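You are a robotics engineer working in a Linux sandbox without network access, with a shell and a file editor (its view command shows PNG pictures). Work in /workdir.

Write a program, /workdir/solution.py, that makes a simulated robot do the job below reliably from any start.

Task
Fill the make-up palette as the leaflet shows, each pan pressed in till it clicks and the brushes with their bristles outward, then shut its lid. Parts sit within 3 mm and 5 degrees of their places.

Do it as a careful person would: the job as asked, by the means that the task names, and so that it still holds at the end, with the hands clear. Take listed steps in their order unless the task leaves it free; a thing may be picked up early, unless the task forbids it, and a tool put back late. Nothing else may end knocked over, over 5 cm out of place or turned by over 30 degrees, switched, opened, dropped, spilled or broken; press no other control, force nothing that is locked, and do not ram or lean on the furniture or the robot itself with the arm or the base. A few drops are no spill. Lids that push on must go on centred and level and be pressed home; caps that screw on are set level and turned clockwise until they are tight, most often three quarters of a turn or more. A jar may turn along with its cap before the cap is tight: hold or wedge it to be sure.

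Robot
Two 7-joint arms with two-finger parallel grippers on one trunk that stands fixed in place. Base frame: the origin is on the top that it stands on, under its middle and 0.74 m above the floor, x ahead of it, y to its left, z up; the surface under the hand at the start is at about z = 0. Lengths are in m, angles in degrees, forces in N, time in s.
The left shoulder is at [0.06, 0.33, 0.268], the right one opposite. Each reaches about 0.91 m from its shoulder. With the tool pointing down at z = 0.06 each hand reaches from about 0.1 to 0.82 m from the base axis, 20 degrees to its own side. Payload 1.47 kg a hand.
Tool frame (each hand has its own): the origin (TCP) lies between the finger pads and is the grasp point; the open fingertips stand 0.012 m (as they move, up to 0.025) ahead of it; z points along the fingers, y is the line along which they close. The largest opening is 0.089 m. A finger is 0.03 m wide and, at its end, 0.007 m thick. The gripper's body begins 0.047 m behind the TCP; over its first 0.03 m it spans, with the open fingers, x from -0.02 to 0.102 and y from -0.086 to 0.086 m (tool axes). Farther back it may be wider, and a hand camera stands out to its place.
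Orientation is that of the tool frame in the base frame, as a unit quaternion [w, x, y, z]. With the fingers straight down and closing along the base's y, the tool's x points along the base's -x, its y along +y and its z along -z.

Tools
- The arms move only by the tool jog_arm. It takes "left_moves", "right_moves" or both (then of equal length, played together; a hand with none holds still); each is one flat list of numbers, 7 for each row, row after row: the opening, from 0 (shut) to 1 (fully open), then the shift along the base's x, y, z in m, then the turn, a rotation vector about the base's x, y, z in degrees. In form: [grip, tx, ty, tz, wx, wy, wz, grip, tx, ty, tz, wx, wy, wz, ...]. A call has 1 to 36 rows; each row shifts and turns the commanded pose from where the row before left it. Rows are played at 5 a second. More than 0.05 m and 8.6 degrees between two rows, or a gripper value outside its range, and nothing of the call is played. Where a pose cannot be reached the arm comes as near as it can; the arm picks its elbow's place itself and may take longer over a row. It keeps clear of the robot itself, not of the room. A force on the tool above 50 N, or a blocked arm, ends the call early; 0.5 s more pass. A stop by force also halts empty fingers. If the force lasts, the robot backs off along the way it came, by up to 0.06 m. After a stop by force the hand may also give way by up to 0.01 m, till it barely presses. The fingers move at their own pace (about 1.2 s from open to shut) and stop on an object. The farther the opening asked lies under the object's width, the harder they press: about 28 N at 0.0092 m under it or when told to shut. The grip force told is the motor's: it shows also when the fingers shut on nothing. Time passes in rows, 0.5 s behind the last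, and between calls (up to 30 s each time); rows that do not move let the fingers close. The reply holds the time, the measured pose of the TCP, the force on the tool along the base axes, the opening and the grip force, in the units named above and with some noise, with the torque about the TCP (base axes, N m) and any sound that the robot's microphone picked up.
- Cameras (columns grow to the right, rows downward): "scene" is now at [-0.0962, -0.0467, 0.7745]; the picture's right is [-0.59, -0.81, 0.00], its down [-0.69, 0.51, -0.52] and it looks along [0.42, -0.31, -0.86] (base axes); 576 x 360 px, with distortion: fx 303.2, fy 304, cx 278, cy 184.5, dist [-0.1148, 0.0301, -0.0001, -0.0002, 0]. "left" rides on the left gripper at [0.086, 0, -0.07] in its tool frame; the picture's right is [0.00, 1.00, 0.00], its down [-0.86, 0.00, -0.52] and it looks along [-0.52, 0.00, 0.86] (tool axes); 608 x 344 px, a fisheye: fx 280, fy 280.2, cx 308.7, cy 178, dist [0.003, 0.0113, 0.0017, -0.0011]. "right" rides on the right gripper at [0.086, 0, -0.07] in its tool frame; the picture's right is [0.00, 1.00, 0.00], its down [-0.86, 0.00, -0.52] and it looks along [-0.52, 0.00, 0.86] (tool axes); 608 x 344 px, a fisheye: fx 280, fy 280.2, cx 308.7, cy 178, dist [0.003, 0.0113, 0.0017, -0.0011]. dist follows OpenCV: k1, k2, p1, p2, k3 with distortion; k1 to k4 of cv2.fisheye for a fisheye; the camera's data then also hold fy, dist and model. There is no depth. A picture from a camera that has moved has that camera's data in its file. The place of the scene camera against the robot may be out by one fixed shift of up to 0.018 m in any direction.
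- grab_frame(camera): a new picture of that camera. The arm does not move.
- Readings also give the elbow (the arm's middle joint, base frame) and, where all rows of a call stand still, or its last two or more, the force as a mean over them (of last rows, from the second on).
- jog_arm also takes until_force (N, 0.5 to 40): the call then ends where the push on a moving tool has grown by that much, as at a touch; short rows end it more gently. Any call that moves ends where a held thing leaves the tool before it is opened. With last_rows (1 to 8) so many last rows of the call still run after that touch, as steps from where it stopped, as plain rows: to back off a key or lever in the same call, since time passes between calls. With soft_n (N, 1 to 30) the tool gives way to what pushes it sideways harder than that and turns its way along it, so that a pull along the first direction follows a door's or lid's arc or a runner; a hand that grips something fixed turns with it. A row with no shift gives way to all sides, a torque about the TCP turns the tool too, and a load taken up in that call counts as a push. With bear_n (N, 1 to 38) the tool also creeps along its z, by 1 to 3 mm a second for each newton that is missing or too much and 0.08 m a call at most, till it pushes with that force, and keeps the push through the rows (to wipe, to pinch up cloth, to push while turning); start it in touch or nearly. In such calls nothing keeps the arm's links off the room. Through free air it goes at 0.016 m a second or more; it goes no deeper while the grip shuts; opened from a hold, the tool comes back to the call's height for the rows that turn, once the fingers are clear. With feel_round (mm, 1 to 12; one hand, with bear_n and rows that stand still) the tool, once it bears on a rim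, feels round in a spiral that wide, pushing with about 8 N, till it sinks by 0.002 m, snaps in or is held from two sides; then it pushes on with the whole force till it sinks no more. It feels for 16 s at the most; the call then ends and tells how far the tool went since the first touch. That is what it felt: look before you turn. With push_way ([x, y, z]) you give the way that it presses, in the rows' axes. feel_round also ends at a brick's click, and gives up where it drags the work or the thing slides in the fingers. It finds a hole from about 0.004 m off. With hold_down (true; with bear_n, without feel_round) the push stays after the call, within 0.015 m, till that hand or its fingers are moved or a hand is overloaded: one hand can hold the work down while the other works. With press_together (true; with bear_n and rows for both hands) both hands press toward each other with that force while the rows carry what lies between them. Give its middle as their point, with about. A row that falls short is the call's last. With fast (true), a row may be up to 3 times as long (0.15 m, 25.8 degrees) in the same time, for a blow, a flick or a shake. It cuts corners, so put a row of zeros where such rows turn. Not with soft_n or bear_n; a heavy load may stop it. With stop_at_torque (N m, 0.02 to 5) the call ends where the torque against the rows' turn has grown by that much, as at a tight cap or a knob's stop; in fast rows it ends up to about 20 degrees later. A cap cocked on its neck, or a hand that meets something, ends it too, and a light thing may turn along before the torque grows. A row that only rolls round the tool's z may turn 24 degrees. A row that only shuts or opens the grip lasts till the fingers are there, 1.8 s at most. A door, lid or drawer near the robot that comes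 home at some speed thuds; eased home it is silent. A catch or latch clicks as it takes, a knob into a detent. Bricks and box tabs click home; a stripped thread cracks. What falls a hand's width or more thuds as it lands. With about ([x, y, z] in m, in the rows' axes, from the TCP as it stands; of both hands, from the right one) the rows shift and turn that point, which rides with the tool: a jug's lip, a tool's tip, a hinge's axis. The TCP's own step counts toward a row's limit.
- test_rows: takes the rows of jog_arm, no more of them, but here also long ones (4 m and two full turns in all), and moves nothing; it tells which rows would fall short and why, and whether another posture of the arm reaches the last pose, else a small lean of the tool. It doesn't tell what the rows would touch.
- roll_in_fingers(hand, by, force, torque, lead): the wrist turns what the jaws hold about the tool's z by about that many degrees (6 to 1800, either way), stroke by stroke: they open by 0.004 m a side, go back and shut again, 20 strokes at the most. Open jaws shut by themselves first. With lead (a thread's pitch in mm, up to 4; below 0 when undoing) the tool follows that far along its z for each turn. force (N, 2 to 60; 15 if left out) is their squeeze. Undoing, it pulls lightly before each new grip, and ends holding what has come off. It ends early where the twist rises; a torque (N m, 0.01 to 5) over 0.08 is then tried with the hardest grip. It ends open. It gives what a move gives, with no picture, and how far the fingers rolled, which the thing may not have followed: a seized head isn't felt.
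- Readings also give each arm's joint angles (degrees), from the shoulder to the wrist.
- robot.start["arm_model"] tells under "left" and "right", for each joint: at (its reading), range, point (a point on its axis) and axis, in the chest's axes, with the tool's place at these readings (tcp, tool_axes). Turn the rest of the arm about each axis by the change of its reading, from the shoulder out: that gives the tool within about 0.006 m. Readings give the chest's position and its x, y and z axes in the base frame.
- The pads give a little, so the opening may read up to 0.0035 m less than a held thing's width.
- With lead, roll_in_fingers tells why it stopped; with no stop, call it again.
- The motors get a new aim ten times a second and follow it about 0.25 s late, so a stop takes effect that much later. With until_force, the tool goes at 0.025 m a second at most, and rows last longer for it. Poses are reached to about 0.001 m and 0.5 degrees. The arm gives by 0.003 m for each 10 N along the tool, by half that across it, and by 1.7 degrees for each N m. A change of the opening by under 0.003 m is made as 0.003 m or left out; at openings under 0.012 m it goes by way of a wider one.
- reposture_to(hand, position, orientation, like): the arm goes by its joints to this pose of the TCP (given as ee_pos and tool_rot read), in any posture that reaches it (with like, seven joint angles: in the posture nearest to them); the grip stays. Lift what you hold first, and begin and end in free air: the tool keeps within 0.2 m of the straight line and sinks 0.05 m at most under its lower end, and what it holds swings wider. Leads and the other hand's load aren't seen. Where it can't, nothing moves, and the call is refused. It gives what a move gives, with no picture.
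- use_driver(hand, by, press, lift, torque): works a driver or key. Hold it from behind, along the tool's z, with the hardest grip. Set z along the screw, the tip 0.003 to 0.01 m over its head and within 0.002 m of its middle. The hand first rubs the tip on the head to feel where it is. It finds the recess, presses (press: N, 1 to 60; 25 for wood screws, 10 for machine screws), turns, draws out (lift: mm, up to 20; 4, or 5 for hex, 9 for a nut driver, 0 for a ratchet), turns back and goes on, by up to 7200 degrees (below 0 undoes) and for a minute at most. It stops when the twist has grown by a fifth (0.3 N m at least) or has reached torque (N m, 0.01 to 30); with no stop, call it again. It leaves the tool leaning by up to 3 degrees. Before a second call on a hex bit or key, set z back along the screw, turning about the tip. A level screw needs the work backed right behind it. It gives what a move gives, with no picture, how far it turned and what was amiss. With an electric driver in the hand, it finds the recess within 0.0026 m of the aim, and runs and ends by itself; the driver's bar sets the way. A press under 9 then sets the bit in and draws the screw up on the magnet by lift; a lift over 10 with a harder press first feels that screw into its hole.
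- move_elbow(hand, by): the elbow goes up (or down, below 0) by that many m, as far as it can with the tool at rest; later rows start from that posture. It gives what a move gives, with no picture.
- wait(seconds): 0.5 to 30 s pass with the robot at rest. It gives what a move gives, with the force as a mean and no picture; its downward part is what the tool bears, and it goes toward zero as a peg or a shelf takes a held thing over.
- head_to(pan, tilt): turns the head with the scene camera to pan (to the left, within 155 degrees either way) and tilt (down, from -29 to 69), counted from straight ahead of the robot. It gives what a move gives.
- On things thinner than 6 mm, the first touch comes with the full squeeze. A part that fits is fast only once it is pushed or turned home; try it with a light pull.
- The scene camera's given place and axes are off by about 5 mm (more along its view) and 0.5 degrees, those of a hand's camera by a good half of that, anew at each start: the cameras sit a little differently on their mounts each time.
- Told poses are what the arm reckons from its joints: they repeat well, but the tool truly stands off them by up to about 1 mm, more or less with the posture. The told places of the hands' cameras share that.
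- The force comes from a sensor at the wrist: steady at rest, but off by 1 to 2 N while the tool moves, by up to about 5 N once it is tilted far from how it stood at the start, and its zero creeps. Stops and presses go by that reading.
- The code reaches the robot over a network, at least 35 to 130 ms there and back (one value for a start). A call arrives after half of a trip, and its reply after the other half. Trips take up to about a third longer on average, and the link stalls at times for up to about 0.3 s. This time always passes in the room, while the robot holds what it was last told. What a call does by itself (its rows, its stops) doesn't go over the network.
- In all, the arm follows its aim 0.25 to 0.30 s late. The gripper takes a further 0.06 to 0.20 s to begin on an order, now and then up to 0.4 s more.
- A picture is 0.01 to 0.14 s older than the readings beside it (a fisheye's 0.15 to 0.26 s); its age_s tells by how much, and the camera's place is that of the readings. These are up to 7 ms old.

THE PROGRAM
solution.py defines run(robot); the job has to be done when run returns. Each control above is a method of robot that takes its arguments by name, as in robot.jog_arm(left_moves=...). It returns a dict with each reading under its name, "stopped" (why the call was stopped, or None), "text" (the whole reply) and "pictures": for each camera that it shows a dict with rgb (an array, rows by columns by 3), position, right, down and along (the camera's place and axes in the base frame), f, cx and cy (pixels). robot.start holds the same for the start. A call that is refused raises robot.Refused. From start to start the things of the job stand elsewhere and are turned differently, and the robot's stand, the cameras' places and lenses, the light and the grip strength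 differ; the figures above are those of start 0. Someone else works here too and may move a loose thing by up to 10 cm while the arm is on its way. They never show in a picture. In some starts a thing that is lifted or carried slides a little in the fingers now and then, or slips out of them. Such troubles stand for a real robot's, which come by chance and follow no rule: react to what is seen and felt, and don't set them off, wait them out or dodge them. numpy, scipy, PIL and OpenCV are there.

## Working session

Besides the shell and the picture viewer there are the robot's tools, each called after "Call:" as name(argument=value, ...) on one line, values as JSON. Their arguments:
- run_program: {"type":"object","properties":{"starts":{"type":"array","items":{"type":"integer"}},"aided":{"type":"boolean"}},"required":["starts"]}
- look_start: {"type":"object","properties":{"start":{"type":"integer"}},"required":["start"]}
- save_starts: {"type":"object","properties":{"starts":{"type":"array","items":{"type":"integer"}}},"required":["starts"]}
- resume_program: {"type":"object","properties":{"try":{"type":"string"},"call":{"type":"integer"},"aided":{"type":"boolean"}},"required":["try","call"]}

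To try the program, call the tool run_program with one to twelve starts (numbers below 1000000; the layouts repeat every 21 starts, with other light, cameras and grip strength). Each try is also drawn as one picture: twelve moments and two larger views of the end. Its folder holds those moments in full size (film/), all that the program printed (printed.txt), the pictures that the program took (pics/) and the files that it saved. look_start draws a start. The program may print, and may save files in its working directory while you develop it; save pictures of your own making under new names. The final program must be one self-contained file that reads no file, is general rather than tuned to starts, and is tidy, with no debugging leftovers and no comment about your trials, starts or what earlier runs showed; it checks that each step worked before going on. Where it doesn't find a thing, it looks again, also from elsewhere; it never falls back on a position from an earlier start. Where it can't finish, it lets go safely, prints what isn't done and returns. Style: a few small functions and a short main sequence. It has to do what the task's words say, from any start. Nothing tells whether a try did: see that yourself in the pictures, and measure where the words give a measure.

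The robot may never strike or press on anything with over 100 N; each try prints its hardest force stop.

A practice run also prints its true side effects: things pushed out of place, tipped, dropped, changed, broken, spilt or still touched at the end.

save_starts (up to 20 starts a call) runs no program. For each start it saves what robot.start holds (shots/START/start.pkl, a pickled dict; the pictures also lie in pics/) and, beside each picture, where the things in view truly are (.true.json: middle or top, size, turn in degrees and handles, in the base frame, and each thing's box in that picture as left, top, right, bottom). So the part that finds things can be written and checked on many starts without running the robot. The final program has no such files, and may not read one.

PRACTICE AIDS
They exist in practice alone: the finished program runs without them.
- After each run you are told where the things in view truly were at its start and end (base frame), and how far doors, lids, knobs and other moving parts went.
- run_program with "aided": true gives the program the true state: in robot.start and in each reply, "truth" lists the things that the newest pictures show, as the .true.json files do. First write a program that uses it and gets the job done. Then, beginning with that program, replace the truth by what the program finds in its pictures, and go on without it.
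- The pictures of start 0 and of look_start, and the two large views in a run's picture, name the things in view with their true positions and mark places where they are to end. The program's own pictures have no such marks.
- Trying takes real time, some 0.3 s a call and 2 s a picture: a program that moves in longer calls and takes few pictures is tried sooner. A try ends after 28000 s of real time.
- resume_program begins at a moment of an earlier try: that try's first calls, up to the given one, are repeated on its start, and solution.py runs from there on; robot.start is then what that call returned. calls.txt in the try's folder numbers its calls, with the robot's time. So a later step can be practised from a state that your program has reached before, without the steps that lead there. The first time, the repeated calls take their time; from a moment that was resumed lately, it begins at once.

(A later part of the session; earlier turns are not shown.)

Call:
run_program(starts=[1,17,9,8,10,14], aided=true)

```text
start 1: the program ran to its end; ended at 1350 s after 697 calls; force stops 0; side effects: none; picture: runs/033_start1/film.png
truly, at the start (base frame, m): make-up palette middle [0.278, -0.069, 0.007], turned -108.0 degrees; pink eye brush middle [0.233, 0.129, 0.005], turned 169.0 degrees; white eye brush middle [0.273, -0.375, 0.005], turned 6.0 degrees; champagne eye shadow pan middle [0.173, -0.247, 0.006], turned -168.0 degrees; gilt eye shadow pan middle [0.221, 0.218, 0.006], turned -13.0 degrees; copper eye shadow pan middle [0.442, -0.268, 0.006], turned -40.0 degrees; cocoa eye shadow pan middle [0.049, 0.195, 0.006], turned -109.0 degrees; plum eye shadow pan middle [0.3, 0.231, 0.006], turned -43.0 degrees; frost eye shadow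 pan middle [0.042, -0.244, 0.006], turned 26.0 degrees; slate eye shadow pan middle [0.402, 0.13, 0.006], turned 61.0 degrees; moss eye shadow pan middle [0.388, -0.241, 0.006], turned -4.0 degrees; lagoon eye shadow pan middle [0.319, -0.449, 0.006], turned 176.0 degrees; navy eye shadow pan middle [0.114, 0.171, 0.006], turned 15.0 degrees; petal blush pan middle [0.278, -0.258, 0.006], turned 158.0 degrees; poppy blush pan middle [0.089, -0.035, 0.006], turned -8.0 degrees; header card middle [0.401, 0.375, 0.104], turned -90.0 degrees
truly, at the end (base frame, m): make-up palette middle [0.275, -0.068, 0.007], turned -108.0 degrees; pink eye brush middle [0.293, -0.012, 0.013], turned 72.0 degrees; white eye brush middle [0.256, -0.121, 0.013], turned -108.0 degrees; champagne eye shadow pan middle [0.344, 0.013, 0.014], turned -19.0 degrees; gilt eye shadow pan middle [0.333, -0.021, 0.014], turned 72.0 degrees; copper eye shadow pan middle [0.321, -0.054, 0.014], turned -108.0 degrees; cocoa eye shadow pan middle [0.31, -0.088, 0.014], turned 72.0 degrees; plum eye shadow pan middle [0.299, -0.122, 0.014], turned -108.0 degrees; frost eye shadow pan middle [0.268, 0.038, 0.014], turned 72.0 degrees; slate eye shadow pan middle [0.257, 0.004, 0.014], turned -18.0 degrees; moss eye shadow pan middle [0.245, -0.029, 0.014], turned 72.0 degrees; lagoon eye shadow pan middle [0.234, -0.063, 0.014], turned -108.0 degrees; navy eye shadow pan middle [0.223, -0.097, 0.014], turned 72.0 degrees; petal blush pan middle [0.284, -0.166, 0.014], turned 140.0 degrees; poppy blush pan middle [0.208, -0.141, 0.014], turned -101.0 degrees; grey tier bar middle [0.255, 0.65, 0.009], turned -90.0 degrees
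truly, parts that move: make-up palette lid turns from 0 (shut) to 140 (open) degrees: 140 at the start, -0 to 140 on the way, -0 at the end
7 mishaps; The palette is filled and shut.
real 2131 cpu 180 MB 770 clock 1349.7 pics 107

start 17: the program ran to its end; ended at 879 s after 504 calls; force stops 0; side effects: none; picture: runs/033_start17/film.png
truly, at the start (base frame, m): make-up palette middle [0.221, -0.395, 0.007], turned -92.0 degrees; pink eye brush middle [0.314, -0.092, 0.005], turned 73.0 degrees; white eye brush middle [0.226, -0.613, 0.005], turned -39.0 degrees; champagne eye shadow pan middle [0.046, -0.517, 0.006], turned -46.0 degrees; gilt eye shadow pan middle [0.212, -0.104, 0.006], turned -6.0 degrees; copper eye shadow pan middle [0.329, -0.655, 0.006], turned -62.0 degrees; cocoa eye shadow pan middle [0.302, -0.217, 0.006], turned -71.0 degrees; plum eye shadow pan middle [0.383, -0.258, 0.006], turned -90.0 degrees; frost eye shadow pan middle [0.358, -0.505, 0.006], turned 4.0 degrees; slate eye shadow pan middle [0.405, -0.12, 0.006], turned -15.0 degrees; moss eye shadow pan middle [0.113, -0.664, 0.006], turned -15.0 degrees; lagoon eye shadow pan middle [0.194, -0.695, 0.006], turned 107.0 degrees; navy eye shadow pan middle [0.408, -0.186, 0.006], turned 79.0 degrees; petal blush pan middle [0.402, -0.652, 0.006], turned 174.0 degrees; poppy blush pan middle [0.133, -0.192, 0.006], turned 165.0 degrees; header card middle [0.401, 0.075, 0.104], turned -90.0 degrees
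truly, at the end (base frame, m): make-up palette middle [0.26, -0.393, 0.007], turned -95.0 degrees; pink eye brush middle [0.264, -0.337, 0.013], turned 85.0 degrees; white eye brush middle [0.254, -0.451, 0.013], turned -95.0 degrees; champagne eye shadow pan middle [0.308, -0.299, 0.014], turned 85.0 degrees; gilt eye shadow pan middle [0.305, -0.334, 0.014], turned -5.0 degrees; copper eye shadow pan middle [0.302, -0.369, 0.014], turned 85.0 degrees; cocoa eye shadow pan middle [0.299, -0.405, 0.014], turned -95.0 degrees; plum eye shadow pan middle [0.295, -0.44, 0.014], turned -95.0 degrees; frost eye shadow pan middle [0.229, -0.291, 0.014], turned -5.0 degrees; slate eye shadow pan middle [0.225, -0.327, 0.014], turned 175.0 degrees; moss eye shadow pan middle [0.222, -0.362, 0.014], turned 85.0 degrees; lagoon eye shadow pan middle [0.219, -0.397, 0.014], turned -5.0 degrees; navy eye shadow pan middle [0.216, -0.433, 0.014], turned 85.0 degrees; petal blush pan middle [0.291, -0.487, 0.014], turned -129.0 degrees; poppy blush pan middle [0.211, -0.48, 0.014], turned 71.0 degrees; lipstick rack middle [0.299, 0.608, 0.008], turned -90.0 degrees
truly, parts that move: make-up palette lid turns from 0 (shut) to 140 (open) degrees: 140 at the start, -0 to 140 on the way, -0 at the end
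1 mishaps; The palette is filled and shut.
real 1431 cpu 70 MB 496 clock 878.7 pics 82

start 9: the program ran to its end; ended at 1463 s after 869 calls; force stops 0; side effects: none; picture: runs/033_start9/film.png
truly, at the start (base frame, m): make-up palette middle [0.325, -0.204, 0.007], turned 175.0 degrees; pink eye brush middle [0.32, 0.014, 0.005], turned -83.0 degrees; white eye brush middle [0.137, -0.4, 0.005], turned 2.0 degrees; champagne eye shadow pan middle [0.257, -0.549, 0.006], turned 59.0 degrees; gilt eye shadow pan middle [0.246, 0.132, 0.006], turned -34.0 degrees; copper eye shadow pan middle [0.148, -0.246, 0.006], turned -134.0 degrees; cocoa eye shadow pan middle [0.493, 0.077, 0.006], turned 68.0 degrees; plum eye shadow pan middle [0.165, 0.002, 0.006], turned -146.0 degrees; frost eye shadow pan middle [0.349, -0.394, 0.006], turned -70.0 degrees; slate eye shadow pan middle [0.265, -0.02, 0.006], turned 123.0 degrees; moss eye shadow pan middle [0.392, -0.449, 0.006], turned -74.0 degrees; lagoon eye shadow pan middle [0.182, -0.318, 0.006], turned 160.0 degrees; navy eye shadow pan middle [0.421, -0.079, 0.006], turned 26.0 degrees; petal blush pan middle [0.426, -0.323, 0.006], turned 175.0 degrees; poppy blush pan middle [0.187, -0.077, 0.006], turned 151.0 degrees; make-up palette lid middle [0.314, -0.334, 0.052], turned to 140.0 degrees (shut 0.0, open 140.0)
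truly, at the end (base frame, m): make-up palette middle [0.321, -0.193, 0.007], turned -176.0 degrees; pink eye brush middle [0.379, -0.189, 0.013], turned 4.0 degrees; white eye brush middle [0.262, -0.196, 0.013], turned -176.0 degrees; champagne eye shadow pan middle [0.421, -0.227, 0.014], turned 94.0 degrees; gilt eye shadow pan middle [0.386, -0.229, 0.014], turned 94.0 degrees; copper eye shadow pan middle [0.35, -0.232, 0.014], turned -176.0 degrees; cocoa eye shadow pan middle [0.315, -0.234, 0.014], turned 4.0 degrees; plum eye shadow pan middle [0.279, -0.236, 0.014], turned 94.0 degrees; frost eye shadow pan middle [0.416, -0.147, 0.014], turned -86.0 degrees; slate eye shadow pan middle [0.381, -0.149, 0.014], turned 94.0 degrees; moss eye shadow pan middle [0.345, -0.152, 0.014], turned 94.0 degrees; lagoon eye shadow pan middle [0.31, -0.154, 0.014], turned 4.0 degrees; navy eye shadow pan middle [0.274, -0.156, 0.014], turned 4.0 degrees; petal blush pan middle [0.232, -0.239, 0.014], turned 115.0 degrees; poppy blush pan middle [0.227, -0.159, 0.014], turned 139.0 degrees; violet tester lipstick middle [0.221, 0.756, 0.043], turned -90.0 degrees
truly, parts that move: make-up palette lid turns from 0 (shut) to 140 (open) degrees: 140 at the start, -0 to 140 on the way, -0 at the end
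6 mishaps; The palette is filled and shut.
real 2275 cpu 108 MB 358 clock 1463.3 pics 153

start 8: the program ran to its end; ended at 1100 s after 604 calls; force stops 0; side effects: none; picture: runs/033_start8/film.png
truly, at the start (base frame, m): make-up palette middle [0.207, -0.149, 0.007], turned -87.0 degrees; pink eye brush middle [0.323, -0.051, 0.005], turned -87.0 degrees; white eye brush middle [0.312, -0.418, 0.005], turned -116.0 degrees; champagne eye shadow pan middle [0.383, -0.199, 0.006], turned 153.0 degrees; gilt eye shadow pan middle [0.099, 0.017, 0.006], turned 172.0 degrees; copper eye shadow pan middle [0.143, -0.409, 0.006], turned 159.0 degrees; cocoa eye shadow pan middle [0.239, 0.093, 0.006], turned -19.0 degrees; plum eye shadow pan middle [0.069, 0.23, 0.006], turned 147.0 degrees; frost eye shadow pan middle [0.328, -0.281, 0.006], turned 143.0 degrees; slate eye shadow pan middle [0.087, -0.183, 0.006], turned 156.0 degrees; moss eye shadow pan middle [0.133, -0.483, 0.006], turned -8.0 degrees; lagoon eye shadow pan middle [-0.021, -0.189, 0.006], turned 154.0 degrees; navy eye shadow pan middle [0.092, -0.041, 0.006], turned -69.0 degrees; petal blush pan middle [0.462, -0.377, 0.006], turned -54.0 degrees; poppy blush pan middle [0.076, 0.151, 0.006], turned 151.0 degrees; leaflet middle [0.555, -0.054, 0.133], turned -88.0 degrees
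truly, at the end (base frame, m): make-up palette middle [0.211, -0.144, 0.007], turned -85.0 degrees; pink eye brush middle [0.323, -0.051, 0.005], turned -87.0 degrees; white eye brush middle [0.312, -0.418, 0.005], turned -116.0 degrees; champagne eye shadow pan middle [0.243, -0.043, 0.014], turned -175.0 degrees; gilt eye shadow pan middle [0.246, -0.078, 0.014], turned -86.0 degrees; copper eye shadow pan middle [0.248, -0.113, 0.014], turned -176.0 degrees; cocoa eye shadow pan middle [0.251, -0.149, 0.014], turned 5.0 degrees; plum eye shadow pan middle [0.254, -0.184, 0.014], turned 4.0 degrees; frost eye shadow pan middle [0.163, -0.049, 0.014], turned -175.0 degrees; slate eye shadow pan middle [0.166, -0.084, 0.014], turned 5.0 degrees; moss eye shadow pan middle [0.169, -0.12, 0.014], turned 95.0 degrees; lagoon eye shadow pan middle [0.171, -0.155, 0.014], turned 5.0 degrees; navy eye shadow pan middle [0.174, -0.191, 0.014], turned 5.0 degrees; petal blush pan middle [0.258, -0.231, 0.014], turned -22.0 degrees; poppy blush pan middle [0.178, -0.237, 0.014], turned -55.0 degrees; make-up palette lid middle [0.289, -0.137, 0.084], turned to 89.5 degrees (shut 0.0, open 140.0)
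truly, parts that move: make-up palette lid turns from 0 (shut) to 140 (open) degrees: 140 at the start, 88.9 to 140 on the way, 89.5 at the end
'] > 1900 or sum('nowhere' in p or 'no hand gets' in p for p in P) > 1: raise RuntimeError('dev abort')
                                                                                                                                            ^^^^^^^^^^^^^^^^^^^^^^^^^^^^^^^
RuntimeError: dev abort

1 mishaps; no hand gets at the lid
real 1731 cpu 133 MB 1282 clock 1099.8 pics 98

start 10: the program ran to its end; ended at 1051 s after 574 calls; force stops 0; side effects: none; picture: runs/033_start10/film.png
truly, at the start (base frame, m): make-up palette middle [0.235, -0.159, 0.007], turned -87.0 degrees; pink eye brush middle [0.126, 0.04, 0.005], turned 178.0 degrees; white eye brush middle [0.257, -0.458, 0.005], turned -44.0 degrees; champagne eye shadow pan middle [0.262, -0.364, 0.006], turned 133.0 degrees; gilt eye shadow pan middle [0.134, 0.109, 0.006], turned 130.0 degrees; copper eye shadow pan middle [0.369, -0.367, 0.006], turned 132.0 degrees; cocoa eye shadow pan middle [0.221, 0.096, 0.006], turned 176.0 degrees; plum eye shadow pan middle [0.309, 0.018, 0.006], turned 83.0 degrees; frost eye shadow pan middle [0.188, -0.375, 0.006], turned -88.0 degrees; slate eye shadow pan middle [0.339, 0.102, 0.006], turned 70.0 degrees; lagoon eye shadow pan middle [0.084, -0.09, 0.006], turned -70.0 degrees; navy eye shadow pan middle [0.431, 0.185, 0.006], turned 8.0 degrees; petal blush pan middle [0.365, -0.266, 0.006], turned -90.0 degrees; poppy blush pan middle [0.002, -0.108, 0.006], turned -45.0 degrees; leaflet middle [0.544, -0.174, 0.133], turned -96.0 degrees; make-up palette lid middle [0.365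, -0.153, 0.052], turned to 140.0 degrees (shut 0.0, open 140.0)
truly, at the end (base frame, m): make-up palette middle [0.234, -0.162, 0.007], turned -84.0 degrees; pink eye brush middle [0.126, 0.04, 0.005], turned 178.0 degrees; white eye brush middle [0.257, -0.458, 0.005], turned -44.0 degrees; champagne eye shadow pan middle [0.264, -0.061, 0.014], turned -174.0 degrees; gilt eye shadow pan middle [0.267, -0.096, 0.014], turned 96.0 degrees; copper eye shadow pan middle [0.271, -0.132, 0.014], turned -174.0 degrees; cocoa eye shadow pan middle [0.274, -0.167, 0.014], turned 96.0 degrees; plum eye shadow pan middle [0.278, -0.202, 0.014], turned 96.0 degrees; frost eye shadow pan middle [0.188, -0.375, 0.006], turned -88.0 degrees; slate eye shadow pan middle [0.339, 0.102, 0.006], turned 70.0 degrees; moss eye shadow pan middle [0.059, -0.445, 0.006], turned 174.0 degrees; lagoon eye shadow pan middle [0.084, -0.09, 0.006], turned -70.0 degrees; navy eye shadow pan middle [0.431, 0.185, 0.006], turned 8.0 degrees; petal blush pan middle [0.241, 0.088, 0.006], turned -45.0 degrees; poppy blush pan middle [0.002, -0.108, 0.006], turned -45.0 degrees; make-up palette lid middle [0.292, -0.157, 0.083], turned to 73.3 degrees (shut 0.0, open 140.0)
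truly, parts that move: make-up palette lid turns from 0 (shut) to 140 (open) degrees: 140 at the start, 73.3 to 140 on the way, 73.3 at the end
'] > 1900 or sum('nowhere' in p or 'no hand gets' in p for p in P) > 1: raise RuntimeError('dev abort')
                                                                                                                                            ^^^^^^^^^^^^^^^^^^^^^^^^^^^^^^^
RuntimeError: dev abort

14 mishaps; the fingers lost the lid
real 1520 cpu 125 MB 486 clock 1051.2 pics 95

start 14: the program ran to its end; ended at 1030 s after 609 calls; force stops 0; side effects: none; picture: runs/033_start14/film.png
truly, at the start (base frame, m): make-up palette middle [0.284, -0.124, 0.007], turned -92.0 degrees; pink eye brush middle [0.397, 0.005, 0.005], turned -76.0 degrees; white eye brush middle [0.168, -0.318, 0.005], turned -42.0 degrees; champagne eye shadow pan middle [0.138, -0.094, 0.006], turned 49.0 degrees; gilt eye shadow pan middle [0.262, 0.076, 0.006], turned -9.0 degrees; copper eye shadow pan middle [0.252, -0.489, 0.006], turned 51.0 degrees; cocoa eye shadow pan middle [0.26, 0.145, 0.006], turned 4.0 degrees; plum eye shadow pan middle [0.171, -0.028, 0.006], turned 179.0 degrees; frost eye shadow pan middle [0.231, -0.405, 0.006], turned 179.0 degrees; slate eye shadow pan middle [0.077, 0.096, 0.006], turned 92.0 degrees; moss eye shadow pan middle [0.276, -0.43, 0.006], turned 92.0 degrees; lagoon eye shadow pan middle [0.41, -0.24, 0.006], turned -158.0 degrees; navy eye shadow pan middle [0.137, 0.138, 0.006], turned 49.0 degrees; petal blush pan middle [0.423, -0.411, 0.006], turned 10.0 degrees; poppy blush pan middle [0.325, 0.047, 0.006], turned -123.0 degrees; header card middle [0.401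, 0.325, 0.104], turned -90.0 degrees
truly, at the end (base frame, m): make-up palette middle [0.276, -0.129, 0.007], turned -89.0 degrees; pink eye brush middle [0.274, -0.071, 0.013], turned 91.0 degrees; white eye brush middle [0.277, -0.188, 0.013], turned -89.0 degrees; champagne eye shadow pan middle [0.314, -0.03, 0.014], turned 91.0 degrees; gilt eye shadow pan middle [0.315, -0.066, 0.014], turned 1.0 degrees; copper eye shadow pan middle [0.316, -0.101, 0.014], turned 91.0 degrees; cocoa eye shadow pan middle [0.316, -0.137, 0.014], turned 1.0 degrees; plum eye shadow pan middle [0.317, -0.172, 0.014], turned -178.0 degrees; frost eye shadow pan middle [0.234, -0.032, 0.014], turned 1.0 degrees; slate eye shadow pan middle [0.235, -0.067, 0.014], turned 1.0 degrees; moss eye shadow pan middle [0.236, -0.103, 0.014], turned -179.0 degrees; lagoon eye shadow pan middle [0.236, -0.138, 0.014], turned -179.0 degrees; navy eye shadow pan middle [0.237, -0.174, 0.014], turned 1.0 degrees; petal blush pan middle [0.318, -0.219, 0.014], turned 86.0 degrees; poppy blush pan middle [0.238, -0.221, 0.014], turned -152.0 degrees; grey tier bar middle [0.255, 0.6, 0.009], turned -90.0 degrees
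truly, parts that move: make-up palette lid turns from 0 (shut) to 140 (open) degrees: 140 at the start, -0 to 140 on the way, -0 at the end
3 mishaps; The palette is filled and shut.
real 1630 cpu 61 MB 296 clock 1029.8 pics 103
```

```bash
cd /workdir && cp -r src src_bak4 && ls && wc -l src/* && ls -d runs/* 2>/dev/null | tail -20
```

```text
boundary.pkl
brush.pkl
build.sh
carve.py
carved.pkl
carveshow.py
data
dev.py
dev_run.py
dev_util.py
dump.py
f1.txt
f2.txt
fake.py
feas.py
feas2.py
feas3.py
ins.pkl
kin.py
kin0.py
lay.py
lg.sh
lib.py
mont.py
o1.txt
o2.txt
oldlib.py
ov.py
ovp.py
ovq.py
pics
probe_samples.pkl
runs
rw.py
shots
sm.py
sm.sh
solution.py
src
src_bak1
src_bak2
src_bak3
src_bak4
start0
t1.py
t10.py
t11.py
t12.py
t13.py
t14.py
t2.py
t20.py
t21.py
t22.py
t23.py
t24.py
t25.py
t26.py
t27.py
t28.py
t29.py
t3.py
t30.py
t31.py
t32.py
t33.py
t34.py
t35.py
t36.py
t37.py
t38.py
t39.py
t4.py
t40.py
t41.py
t42.py
t43.py
t44.py
t45.py
t46.py
t47.py
t48.py
t49.py
t5.py
t50.py
t51.py
t52.py
t53.py
t54.py
t55.py
t56.py
t57.py
t6.py
t60.py
t61.py
t62.py
t63.py
t64.py
t65.py
t66.py
t67.py
t68.py
t7.py
t8.py
t9.py
trk.pkl
truth.py
util.py
vis0.py
x_feel.py
x_flip.py
x_hop.py
x_probe.py
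x_res.py
x_settle.py
x_slip.py
x_walk.py
   47 src/a_head.py
  141 src/b_kin.py
  245 src/c_world.py
  173 src/d_arm.py
   92 src/e_view.py
  116 src/f_find.py
  210 src/f_parts.py
  275 src/g_plan.py
  439 src/h_job.py
 1738 total
runs/029_start6
runs/029_start7
runs/030_start0
runs/030_start1
runs/030_start17
runs/030_start2
runs/030_start3
runs/030_start7
runs/031_start0
runs/031_start7
runs/031_start9
runs/032_start0
runs/032_start12
runs/032_start7
runs/033_start1
runs/033_start10
runs/033_start14
runs/033_start17
runs/033_start8
runs/033_start9
```

```bash
cd /workdir && cat src/a_head.py src/b_kin.py src/c_world.py
```

```text
"""Fill the make-up palette as its leaflet shows and shut the lid."""
import copy
import itertools
from dataclasses import dataclass, replace

import cv2
import numpy as np
from scipy import ndimage
from scipy.optimize import least_squares, linear_sum_assignment
from scipy.sparse.csgraph import dijkstra
from scipy.spatial.distance import cdist
from scipy.spatial.transform import Rotation

X, Y, Z = np.eye(3)


class Failed(Exception):
    """A step did not work."""


def unit(v):
    return v / np.maximum(np.linalg.norm(v, axis=-1, keepdims=True), 1e-12)


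def wrap(angle, period=2 * np.pi):
    return (angle + period / 2) % period - period / 2


def rot_z(angle):
    R = np.zeros(np.shape(angle) + (3, 3))
    R[..., 0, 0] = R[..., 1, 1] = np.cos(angle)
    R[..., 1, 0], R[..., 0, 1], R[..., 2, 2] = np.sin(angle), -np.sin(angle), 1
    return R


def rot(vector):
    return Rotation.from_rotvec(vector).as_matrix()


def grid(corner, step, shape):
    return corner + step * np.moveaxis(np.indices(shape), 0, -1)


def tool_axes(yaw, lean=0.0):
    """Fingers down, camera on the side opposite to yaw; a positive lean raises the camera."""
    return rot_z(yaw) @ np.diag([-1.0, 1, -1]) @ rot(lean * Y)


# ---------------------------------------------------------------- the robot's build

HANDS = ('left', 'right')
BASE = {'left': np.array([.06, .33, 0]), 'right': np.array([.06, -.33, 0])}
JOINT_ORIGIN = np.array([(0, 0, .268), (0, 0, 0), (0, -.293, 0), (.0525, 0, 0),
                         (.0775, -.3425, 0), (0, 0, 0), (.076, .097, 0)])
JOINT_TWIST = [rot(np.radians(a) * X) for a in (0, -90, 90, 90, 90, 90, -90)]
JOINT_SIGN = {'left': np.array([-1, 1, -1, -1, -1, 1, -1]), 'right': np.array([1, 1, 1, -1, 1, 1, 1])}
JOINT_ZERO = np.array([0, 0, 0, 180, 0, 0, 0])
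JOINT_RANGE = np.radians([(-171, 171), (-112, 114), (-171, 171), (4, 155), (-171, 171), (-90, 172), (-171, 171)])
JOINT_WEIGHT = np.array([1, 1, .8, .8, .5, .5, .2])
FLANGE = .1498
MAX_OPENING = .089
PAD_HALF = .016


def chain(start, end, radius, step=.03):
    """Spheres (x, y, z, radius) along a line."""
    count = int(np.ceil(np.linalg.norm(np.subtract(end, start)) / step)) + 1
    return [(*centre, radius) for centre in np.linspace(start, end, count)]


LINK_SPHERES = [
    chain((0, 0, .1), (0, 0, .16), .061) + chain((.018, 0, 0), (.018, 0, .1), .068)
    + chain((-.035, 0, 0), (-.035, 0, .1), .068),
    chain((0, 0, -.1), (0, 0, -.02), .058) + chain((0, -.01, 0), (0, .04, 0), .06),
    chain((0, 0, .04), (0, 0, .075), .056) + chain((0, -.03, .072), (0, -.1, .065), .05)
    + chain((0, -.12, .04), (0, -.17, 0), .052),
    chain((0, 0, -.11), (.03, 0, -.04), .052) + chain((.0525, 0, 0), (.0525, -.03, 0), .054),
    chain((0, 0, .03), (0, 0, .065), .054) + chain((.02, -.015, .065), (.0775, -.06, .06), .048)
    + chain((.0775, -.08, .045), (.0775, -.15, 0), .048),
    chain((0, 0, -.18), (0, 0, -.12), .045) + chain((0, .02, -.1), (0, .06, -.05), .04)
    + chain((0, .06, -.025), (0, .06, 0), .04),
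    chain((0, 0, -.02), (0, 0, .02), .044) + chain((.03, 0, 0), (.076, 0, 0), .044)
    + chain((.076, .03, 0), (.076, .08, 0), .044)]
LINK_OF = np.concatenate([[link] * len(spheres) for link, spheres in enumerate(LINK_SPHERES)])
ARM_SPHERES = np.concatenate(LINK_SPHERES)
MAST_SPHERES = np.array(
    chain((0, 0, .01), (0, 0, .035), .052) + chain((0, 0, .06), (0, 0, .11), .036)
    + chain((-.1, 0, .13), (.035, 0, .13), .034, .02) + chain((-.07, 0, .16), (-.13, 0, .7), .04)
    + chain((-.11, -.03, .76), (-.11, .03, .76), .07))


def fingertip(opening):
    """How far the fingertips stand ahead of the TCP."""
    return np.sqrt(.055 ** 2 - (opening / 2 - .009) ** 2) - .0297


def hand_spheres(opening):
    """The gripper and its camera in the tool frame."""
    tip, gap = fingertip(opening), opening / 2
    spheres = [(0, 0, -.15, .042), (-.042, 0, -.1, .024), (.093, 0, -.083, .024),
               (.065, 0, -.105, .018), (.045, 0, -.12, .018)]
    for side in (-1, 1):
        spheres += [(0, side * .02, -.072, .028), (0, side * .012, -.11, .036), (0, side * .035, -.092, .022),
                    (0, side * (gap + .026), tip - .083, .017), (0, side * (gap + .025), tip - .061, .014)]
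        for out, back, radius in ((.0035, .0035, .0035), (.0035, .009, .0035), (.0055, .017, .0055),
                                  (.0055, .027, .0055), (.009, .037, .009), (.013, .047, .012)):
            y, x = side * (gap + out), PAD_HALF - radius
            spheres += chain((-x, y, tip - back), (x, y, tip - back), radius, 2 * radius)
    return np.array(spheres)


def link_frames(hand, Q):
    """Origins and axes of the base and the seven links for each posture; the last origin is the TCP."""
    Q = np.atleast_2d(Q)
    origins, axes = [np.tile(BASE[hand], (len(Q), 1))], [np.tile(np.eye(3), (len(Q), 1, 1))]
    for joint in range(7):
        origins.append(origins[-1] + axes[-1] @ JOINT_ORIGIN[joint])
        axes.append(axes[-1] @ JOINT_TWIST[joint] @ rot_z(Q[:, joint]))
    origins[7] = origins[7] + FLANGE * axes[7][:, :, 2]
    return np.stack(origins, 1), np.stack(axes, 1)


def tool_pose(hand, q):
    origins, axes = link_frames(hand, q)
    return origins[0, 7], axes[0, 7]


def body_spheres(hand, Q, gripper):
    """Centres (posture, sphere, xyz), radii and link numbers of the whole arm."""
    origins, axes = link_frames(hand, Q)
    spheres, links = np.vstack([ARM_SPHERES, gripper]), np.r_[LINK_OF, [7] * len(gripper)]
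    centres = [origins[:, [link]] + spheres[links == link, :3] @ axes[:, link].swapaxes(1, 2) for link in range(8)]
    return np.concatenate(centres, 1), spheres[:, 3], links


def within_range(Q):
    return ((Q > JOINT_RANGE[:, 0]) & (Q < JOINT_RANGE[:, 1])).all(-1)


def strain(Q):
    """How awkward postures are: twisted, folded or near the joints' ends."""
    return (.3 * abs(Q[..., [2, 4]]).sum(-1) + 2 * np.maximum(abs(Q[..., [1, 2, 4]]) - 1.5, 0).sum(-1)
            + 4 * np.maximum(.3 - Q[..., 3], 0) + 2 * np.maximum(abs(Q) - 2.7, 0).sum(-1))


def postures(hand, p, R):
    """The postures that put the TCP at a pose, in closed form for a sweep of the last joint."""
    q7 = np.radians(np.arange(-168, 169, 3.0))
    R6 = R @ rot_z(-q7) @ JOINT_TWIST[6].T
    wrist = p - FLANGE * R[:, 2] - R6 @ JOINT_ORIGIN[6] - BASE[hand] - JOINT_ORIGIN[0]
    upper, fore = np.array([.0525, 0, .293]), JOINT_ORIGIN[4]
    a, b = np.linalg.norm(upper), np.linalg.norm(fore)
    bend = ((wrist ** 2).sum(1) - a * a - b * b) / (2 * a * b)
    q4 = np.pi - np.arccos(np.clip(bend, -1, 1)) - np.arcsin(upper[0] / a) - np.arcsin(fore[0] / b)
    R34 = JOINT_TWIST[3] @ rot_z(q4)
    line, line3, forearm3 = unit(wrist), unit(upper + R34 @ fore), R34 @ -Y
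    normal3, axis6 = np.cross(line3, Y), R6[:, :, 2]
    along = (axis6 * line).sum(1)
    across = axis6 - along[:, None] * line
    swing = -(forearm3 * line3).sum(1) * along / ((forearm3 * normal3).sum(1) * np.linalg.norm(across, axis=1) + 1e-12)
    solved, swing, found = (abs(bend) < 1) & (abs(swing) < 1), np.clip(swing, -1, 1)[:, None], []
    for side, flip in itertools.product((1, -1), (0, 1)):
        normal = swing * unit(across) + side * np.sqrt(1 - swing ** 2) * np.cross(line, unit(across))
        R3 = (np.stack([line, normal, np.cross(line, normal)], 2)
              @ np.stack([line3, normal3, np.cross(line3, normal3)], 1))
        M = (R3 @ R34 @ JOINT_TWIST[4]).swapaxes(1, 2) @ R6
        Q = np.stack([wrap(np.arctan2(R3[:, 1, 2], R3[:, 0, 2]) + flip * np.pi),
                      np.arccos(np.clip(R3[:, 2, 2], -1, 1)) * (1 - 2 * flip),
                      wrap(np.arctan2(R3[:, 2, 1], -R3[:, 2, 0]) + flip * np.pi), q4,
                      np.arctan2(M[:, 0, 2], -M[:, 1, 2]), np.arctan2(M[:, 2, 0], M[:, 2, 1]), q7], 1)
        found.append(Q[solved & within_range(Q)])
    return np.concatenate(found)


def follow(hand, Q, poses):
    """Postures (pose, posture, joint) as the TCP is jogged through poses with the least joint motion."""
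    track = []
    for point, R in poses:
        for _ in range(2):
            origins, axes = link_frames(hand, Q)
            joints = axes[:, 1:, :, 2]
            jacobian = np.concatenate([np.cross(joints, origins[:, 7:] - origins[:, 1:]), joints], 2).swapaxes(1, 2)
            turn = Rotation.from_matrix(R @ axes[:, 7].swapaxes(1, 2)).as_rotvec()
            error = np.c_[point - origins[:, 7], turn][..., None]
            Q = Q + (jacobian * np.linalg.solve(jacobian @ jacobian.swapaxes(1, 2) + 1e-7 * np.eye(6), error)).sum(1)
        track.append(Q)
    return np.array(track)


# ---------------------------------------------------------------- the work

PALETTE_SIZE = np.array([.244, .136, .013])
HINGE = np.array([0, .07, .013])
LID_LENGTH, LID_DEPTH, LID_OPEN = .138, .012, np.radians(140)
SEAT = .008
SIZES = {'square': np.array([.03, .03, .012]), 'round': np.array([.042, .042, .012]),
         'brush': np.array([.1, .01, .01]), 'upended': np.array([.03, .012, .03])}
BACK_ROW = ('champagne', 'gilt', 'copper', 'cocoa', 'plum', 'petal')
FRONT_ROW = ('frost', 'slate', 'moss', 'lagoon', 'navy', 'poppy')
COLUMNS = (-.098, -.0625, -.027, .0085, .044, .091)
# The leaflet, in its order: each part's shape, place and turn in the palette's frame (y toward the hinge).
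LEAFLET = {name: ('round' if name == row[-1] else 'square', (x, y), 0.0)
           for row, y in ((BACK_ROW, .04), (FRONT_ROW, -.04)) for name, x in zip(row, COLUMNS)}
LEAFLET.update({'pink brush': ('brush', (-.058, 0), np.pi), 'white brush': ('brush', (.058, 0), 0.0)})


@dataclass
class Thing:
    """The middle of a thing's foot and its turn (a brush: toward its bristles).

    A stray lies on the palette or under its lid, perhaps askew; a flipped pan shows its bare tin."""
    name: str
    shape: str
    foot: np.ndarray
    yaw: float
    stray: bool = False
    flipped: bool = False

    @property
    def size(self):
        return SIZES.get(self.shape, PALETTE_SIZE)

    def at(self, offset):
        return self.foot + np.asarray(offset) @ rot_z(self.yaw).T

    def spheres(self, origin=0, axes=np.eye(3)):
        length, width, height = self.size
        return [(*(self.at((x, 0, height / 2)) - origin) @ axes, width / 2)
                for x in np.linspace(-1, 1, round(length / width)) * (length - width) / 2]

    def box(self):
        return self.at(self.size[2] / 2 * Z), rot_z(self.yaw), self.size / 2


def place_of(name, palette):
    shape, (x, y), yaw = LEAFLET[name]
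    return Thing(name, shape, palette.at((x, y, SEAT)), palette.yaw + yaw)


def lid_frame(palette, angle):
    """The hinge's middle and the lid's axes: along the hinge, from the free edge to it, and outward."""
    return palette.at(HINGE), rot_z(palette.yaw) @ rot(-angle * X)


def box_distance(points, box):
    centre, axes, half = box
    over = abs((points - centre) @ axes) - half
    return np.linalg.norm(np.maximum(over, 0), axis=-1) + np.minimum(over.max(-1), 0)


PARK = {'left': np.radians([60, -20, 0, 75, 0, 95, 0]), 'right': np.radians([0, -20, 0, 140, 0, 90, 0])}
# How far the arm sweeps for a radian of each joint; the room wanted at wall, table, surroundings, work and robot.
SWEEP, ROOMY = np.array([.6, .6, .4, .5, .25, .25, .1]), np.array([.025, .012, .012, .012, .03])
# How much of the margin from each of these may be given up where there is no other way.
SLACK = np.array([.003, 0, .004, 0, .002])
GRID_CORNER, GRID_STEP, GRID_SHAPE = np.array([-.2, -1.0, 0]), .01, (105, 180, 45)


class World:
    """What the arms have to keep clear of."""

    def __init__(self):
        self.wall, self.far_wall = -np.inf, np.inf
        self.field = None
        self.palette = None
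        self.palette_lost = self.palette_fresh = self.palette_shifted = False
        self.lid = LID_OPEN
        self.parts = {}
        self.fitted = []
        self.last_seen = np.array([.25, -.2, 0])
        self.posture = {}
        self.shunned = []
        self.random = np.random.default_rng(0)

    def with_lid(self, angle):
        world = copy.copy(self)
        world.lid = angle
        return world

    def lose(self, part):
        self.parts.pop(part.name, None)
        self.last_seen = part.foot

    def move_palette(self, palette):
        self.palette = replace(palette, foot=palette.foot * (1, 1, 0))
        self.parts.update({name: place_of(name, self.palette) for name in self.fitted})

    def set_heights(self, heights):
        """Take a height map for the surroundings, without the things and the robot, which are known better."""
        cells = grid(GRID_CORNER, GRID_STEP, GRID_SHAPE)
        floor = cells[:, :, 0]
        known = (floor[..., 0] < -.06) | (floor[..., 1] < self.wall + .025)
        for foot in (*BASE.values(), np.zeros(3)):
            known |= np.linalg.norm(floor - foot, axis=-1) < .115
        for foot in BASE.values():
            heights = np.where(np.linalg.norm(floor - foot, axis=-1) < .2, np.minimum(heights, .12), heights)
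        for box in self.boxes(['lid']):
            distance = box_distance(floor, box)
            known |= (distance < .005) | (distance < .03) & (heights < .07)
        self.heights = ndimage.grey_opening(heights * ~known, 2)
        self.field = (ndimage.distance_transform_edt(cells[..., 2] >= self.heights[..., None]) - .5) * GRID_STEP

    def boxes(self, skip):
        boxes = {name: part.box() for name, part in self.parts.items()}
        if self.palette:
            hinge, axes = lid_frame(self.palette, self.lid)
            half = np.array([PALETTE_SIZE[0], LID_LENGTH, LID_DEPTH]) / 2
            boxes.update(palette=self.palette.box(), lid=(hinge + axes @ (half * (0, -1, 1)), axes, half))
        return [box for name, box in boxes.items() if name not in skip]

    def under_lid(self):
        return self.palette.at((0, .13, 0)), rot_z(self.palette.yaw), np.array([.13, .07, .1])

    def around(self, points):
        """The distance from the surroundings, which are all lower than 0.3 m."""
        cells = np.moveaxis((points - GRID_CORNER) / GRID_STEP, -1, 0)
        return np.maximum(ndimage.map_coordinates(self.field, cells, order=1, mode='nearest'), points[..., 2] - .3)

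    def elbow_room(self, name, spots):
        """How much free table a part would have round it at these spots."""
        room = [box_distance(spots, box) for box in (*self.boxes([name, 'lid']), self.under_lid())]
        room += [np.linalg.norm(spots - foot, axis=1) - .14 for foot in (*BASE.values(), np.zeros(3))]
        return np.min([*room, spots[:, 1] - self.wall - .06, self.around(spots + .005 * Z) - .015], 0)

    def room(self, centres, radii, skip):
        """Clearance of spheres from the wall, the table, the surroundings and the work."""
        work = np.full(centres.shape[:-1], .05) + radii
        low = centres[..., 2] - radii < .2
        for box in self.boxes(skip):
            work[low] = np.minimum(work[low], box_distance(centres[low], box))
        walls = np.minimum(centres[..., 1] - self.wall - .008, self.far_wall - centres[..., 0])
        gaps = (walls, centres[..., 2], self.around(centres), work)
        return np.stack([(gap - radii).min(-1) for gap in gaps], -1)

    def clearance(self, hand, Q, gripper, skip=(), others=PARK):
        """Spare distance (posture, kind of obstacle) beyond a margin that grows with the thickness of the link."""
        centres, radii, links = body_spheres(hand, Q, gripper)
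        padded = radii + np.minimum(.25 * radii, .012)
        other = HANDS[hand == 'left']
        idle, idle_radii, _ = body_spheres(other, others[other], hand_spheres(MAX_OPENING))
        fixed = np.vstack([np.c_[idle[0], idle_radii], MAST_SPHERES]) + (0, 0, 0, .008)
        moving = links >= 2
        robot = (cdist(centres[:, moving].reshape(-1, 3), fixed[:, :3]) - fixed[:, 3]).min(1)
        robot = (robot.reshape(len(centres), -1) - padded[moving]).min(1)
        for outer, inner in ((links >= 5, links <= 2), (links == 7, (links == 3) | (links == 4))):
            apart = np.linalg.norm(centres[:, outer, None] - centres[:, None, inner], axis=-1)
            robot = np.minimum(robot, (apart - padded[outer, None] - radii[inner]).min((1, 2)) - .006)
        return np.c_[self.room(centres[:, moving], padded[moving], skip), robot]

    def hand_fits(self, poses, gripper, skip):
        centres = np.array([p + gripper[:, :3] @ R.T for p, R in poses])
        return (self.room(centres, gripper[:, 3] * 1.25, skip) >= -SLACK[:4]).all()

    def reach(self, hand, poses, gripper, skip=(), onward=()):
        """The cost and first posture of the best way to jog the TCP through poses, then back and onward; or None."""
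        way = [*poses[::-1], *onward]
        if not self.hand_fits(way, gripper, skip) or not len(Q := postures(hand, *way[0])):
            return None
        track = follow(hand, Q[strain(Q) < strain(Q).min() + 4], way)
        first, ends = track[len(poses) - 1], track[[0, -1]]
        cost = .15 * abs(first - self.posture[hand]) @ JOINT_WEIGHT + .3 * (abs(first[:, 1]) < .07) + strain(track).max(0)
        for q in self.shunned:
            cost += 3 * np.exp(-2 * (((track - q) * JOINT_WEIGHT) ** 2).sum(2).min(0))
        sound = within_range(track).all(0) & (abs(np.diff(track, axis=0, prepend=track[:1])).max((0, 2)) < .25)
        order, found = np.argsort(np.where(sound, cost, np.inf))[:sound.sum()], []
        for batch in (order[start:start + 24] for start in range(0, len(order), 24)):
            if any(total < cost[batch[0]] + 1 for total, _ in found):
                break
            spare = np.minimum(*(self.clearance(hand, Q, gripper, skip) for Q in ends[:, batch]))
            ranked = [i for i in np.argsort(cost[batch] + crowding(spare)) if (spare[i] >= -SLACK).all()]
            for index in batch[ranked[::len(ranked) // 4 + 1]]:
                least = self.clearance(hand, track[:, index], gripper, skip).min(0)
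                if (least >= -SLACK).all():
                    found.append((cost[index] + crowding(least), first[index]))
                    break
        return min(found, key=lambda way: way[0], default=None)

    def route(self, hand, goal, gripper, refused):
        """Postures between which the joints can go straight to the goal, off the refused moves; or None."""
        start, random = self.posture[hand], self.random
        ends = np.array([start, goal])
        spare = self.clearance(hand, ends, gripper, (), self.posture) - .003

        def free(Q):
            needed = np.minimum((spare + widening * (abs(Q[:, None] - ends) @ SWEEP)[..., None]).min(1), ROOMY)
            clear = (self.clearance(hand, Q, gripper, (), self.posture) >= needed).all(1) & within_range(Q * .98)
            for a, b in refused:
                clear &= abs(Q - (a + b) / 2) @ SWEEP > .3 * abs(b - a) @ SWEEP
            return clear

        nodes = [start, goal]
        for q in ends:
            p, R = tool_pose(hand, q)
            nodes += list(follow(hand, q[None], [(p + up * Z, R) for up in np.arange(.03, .25, .03)])[1::2, 0])
        nodes = np.array(nodes)
        for widening, spreads in ((.05, (0, .15, .3, .5)), (0, (.3, .7, 1))):
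            checked = {}
            for spread in spreads:
                if spread:
                    extra = start + random.random((120, 1)) * (goal - start) + random.normal(0, spread, (120, 7))
                    nodes = np.vstack([nodes, extra[free(extra)][:30]])
                if path := shortest_free(nodes, free, checked):
                    return nodes[path]
        return None


def crowding(spare):
    """The cost of coming close to the walls, the surroundings or the robot."""
    return (25 * np.maximum(.03 - spare, 0) + 400 * np.maximum(-spare, 0))[..., [0, 2, 4]].sum(-1)


def shortest_free(nodes, free, checked):
    """The shortest chain of nodes from the first to the second whose straight pieces are all free, or None."""
    length = cdist(nodes * JOINT_WEIGHT, nodes * JOINT_WEIGHT) + .15
    for (i, j), is_free in checked.items():
        length[i, j] = length[j, i] = length[i, j] * is_free
    for _ in range(120):
        previous = dijkstra(length, indices=1, return_predecessors=True)[1]
        path = [0, previous[0]]
        while path[-1] > 1:
            path.append(previous[path[-1]])
        if path[-1] < 0:
            return None
        for i, j in itertools.pairwise(path):
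            if (i, j) not in checked:
                Q = np.linspace(nodes[i], nodes[j], int(abs(nodes[j] - nodes[i]) @ SWEEP / .02) + 8)
                checked[i, j] = free(Q[3::6]).all() and free(Q).all()
            if not checked[i, j]:
                length[i, j] = length[j, i] = 0
                break
        else:
            return path
    return None
```

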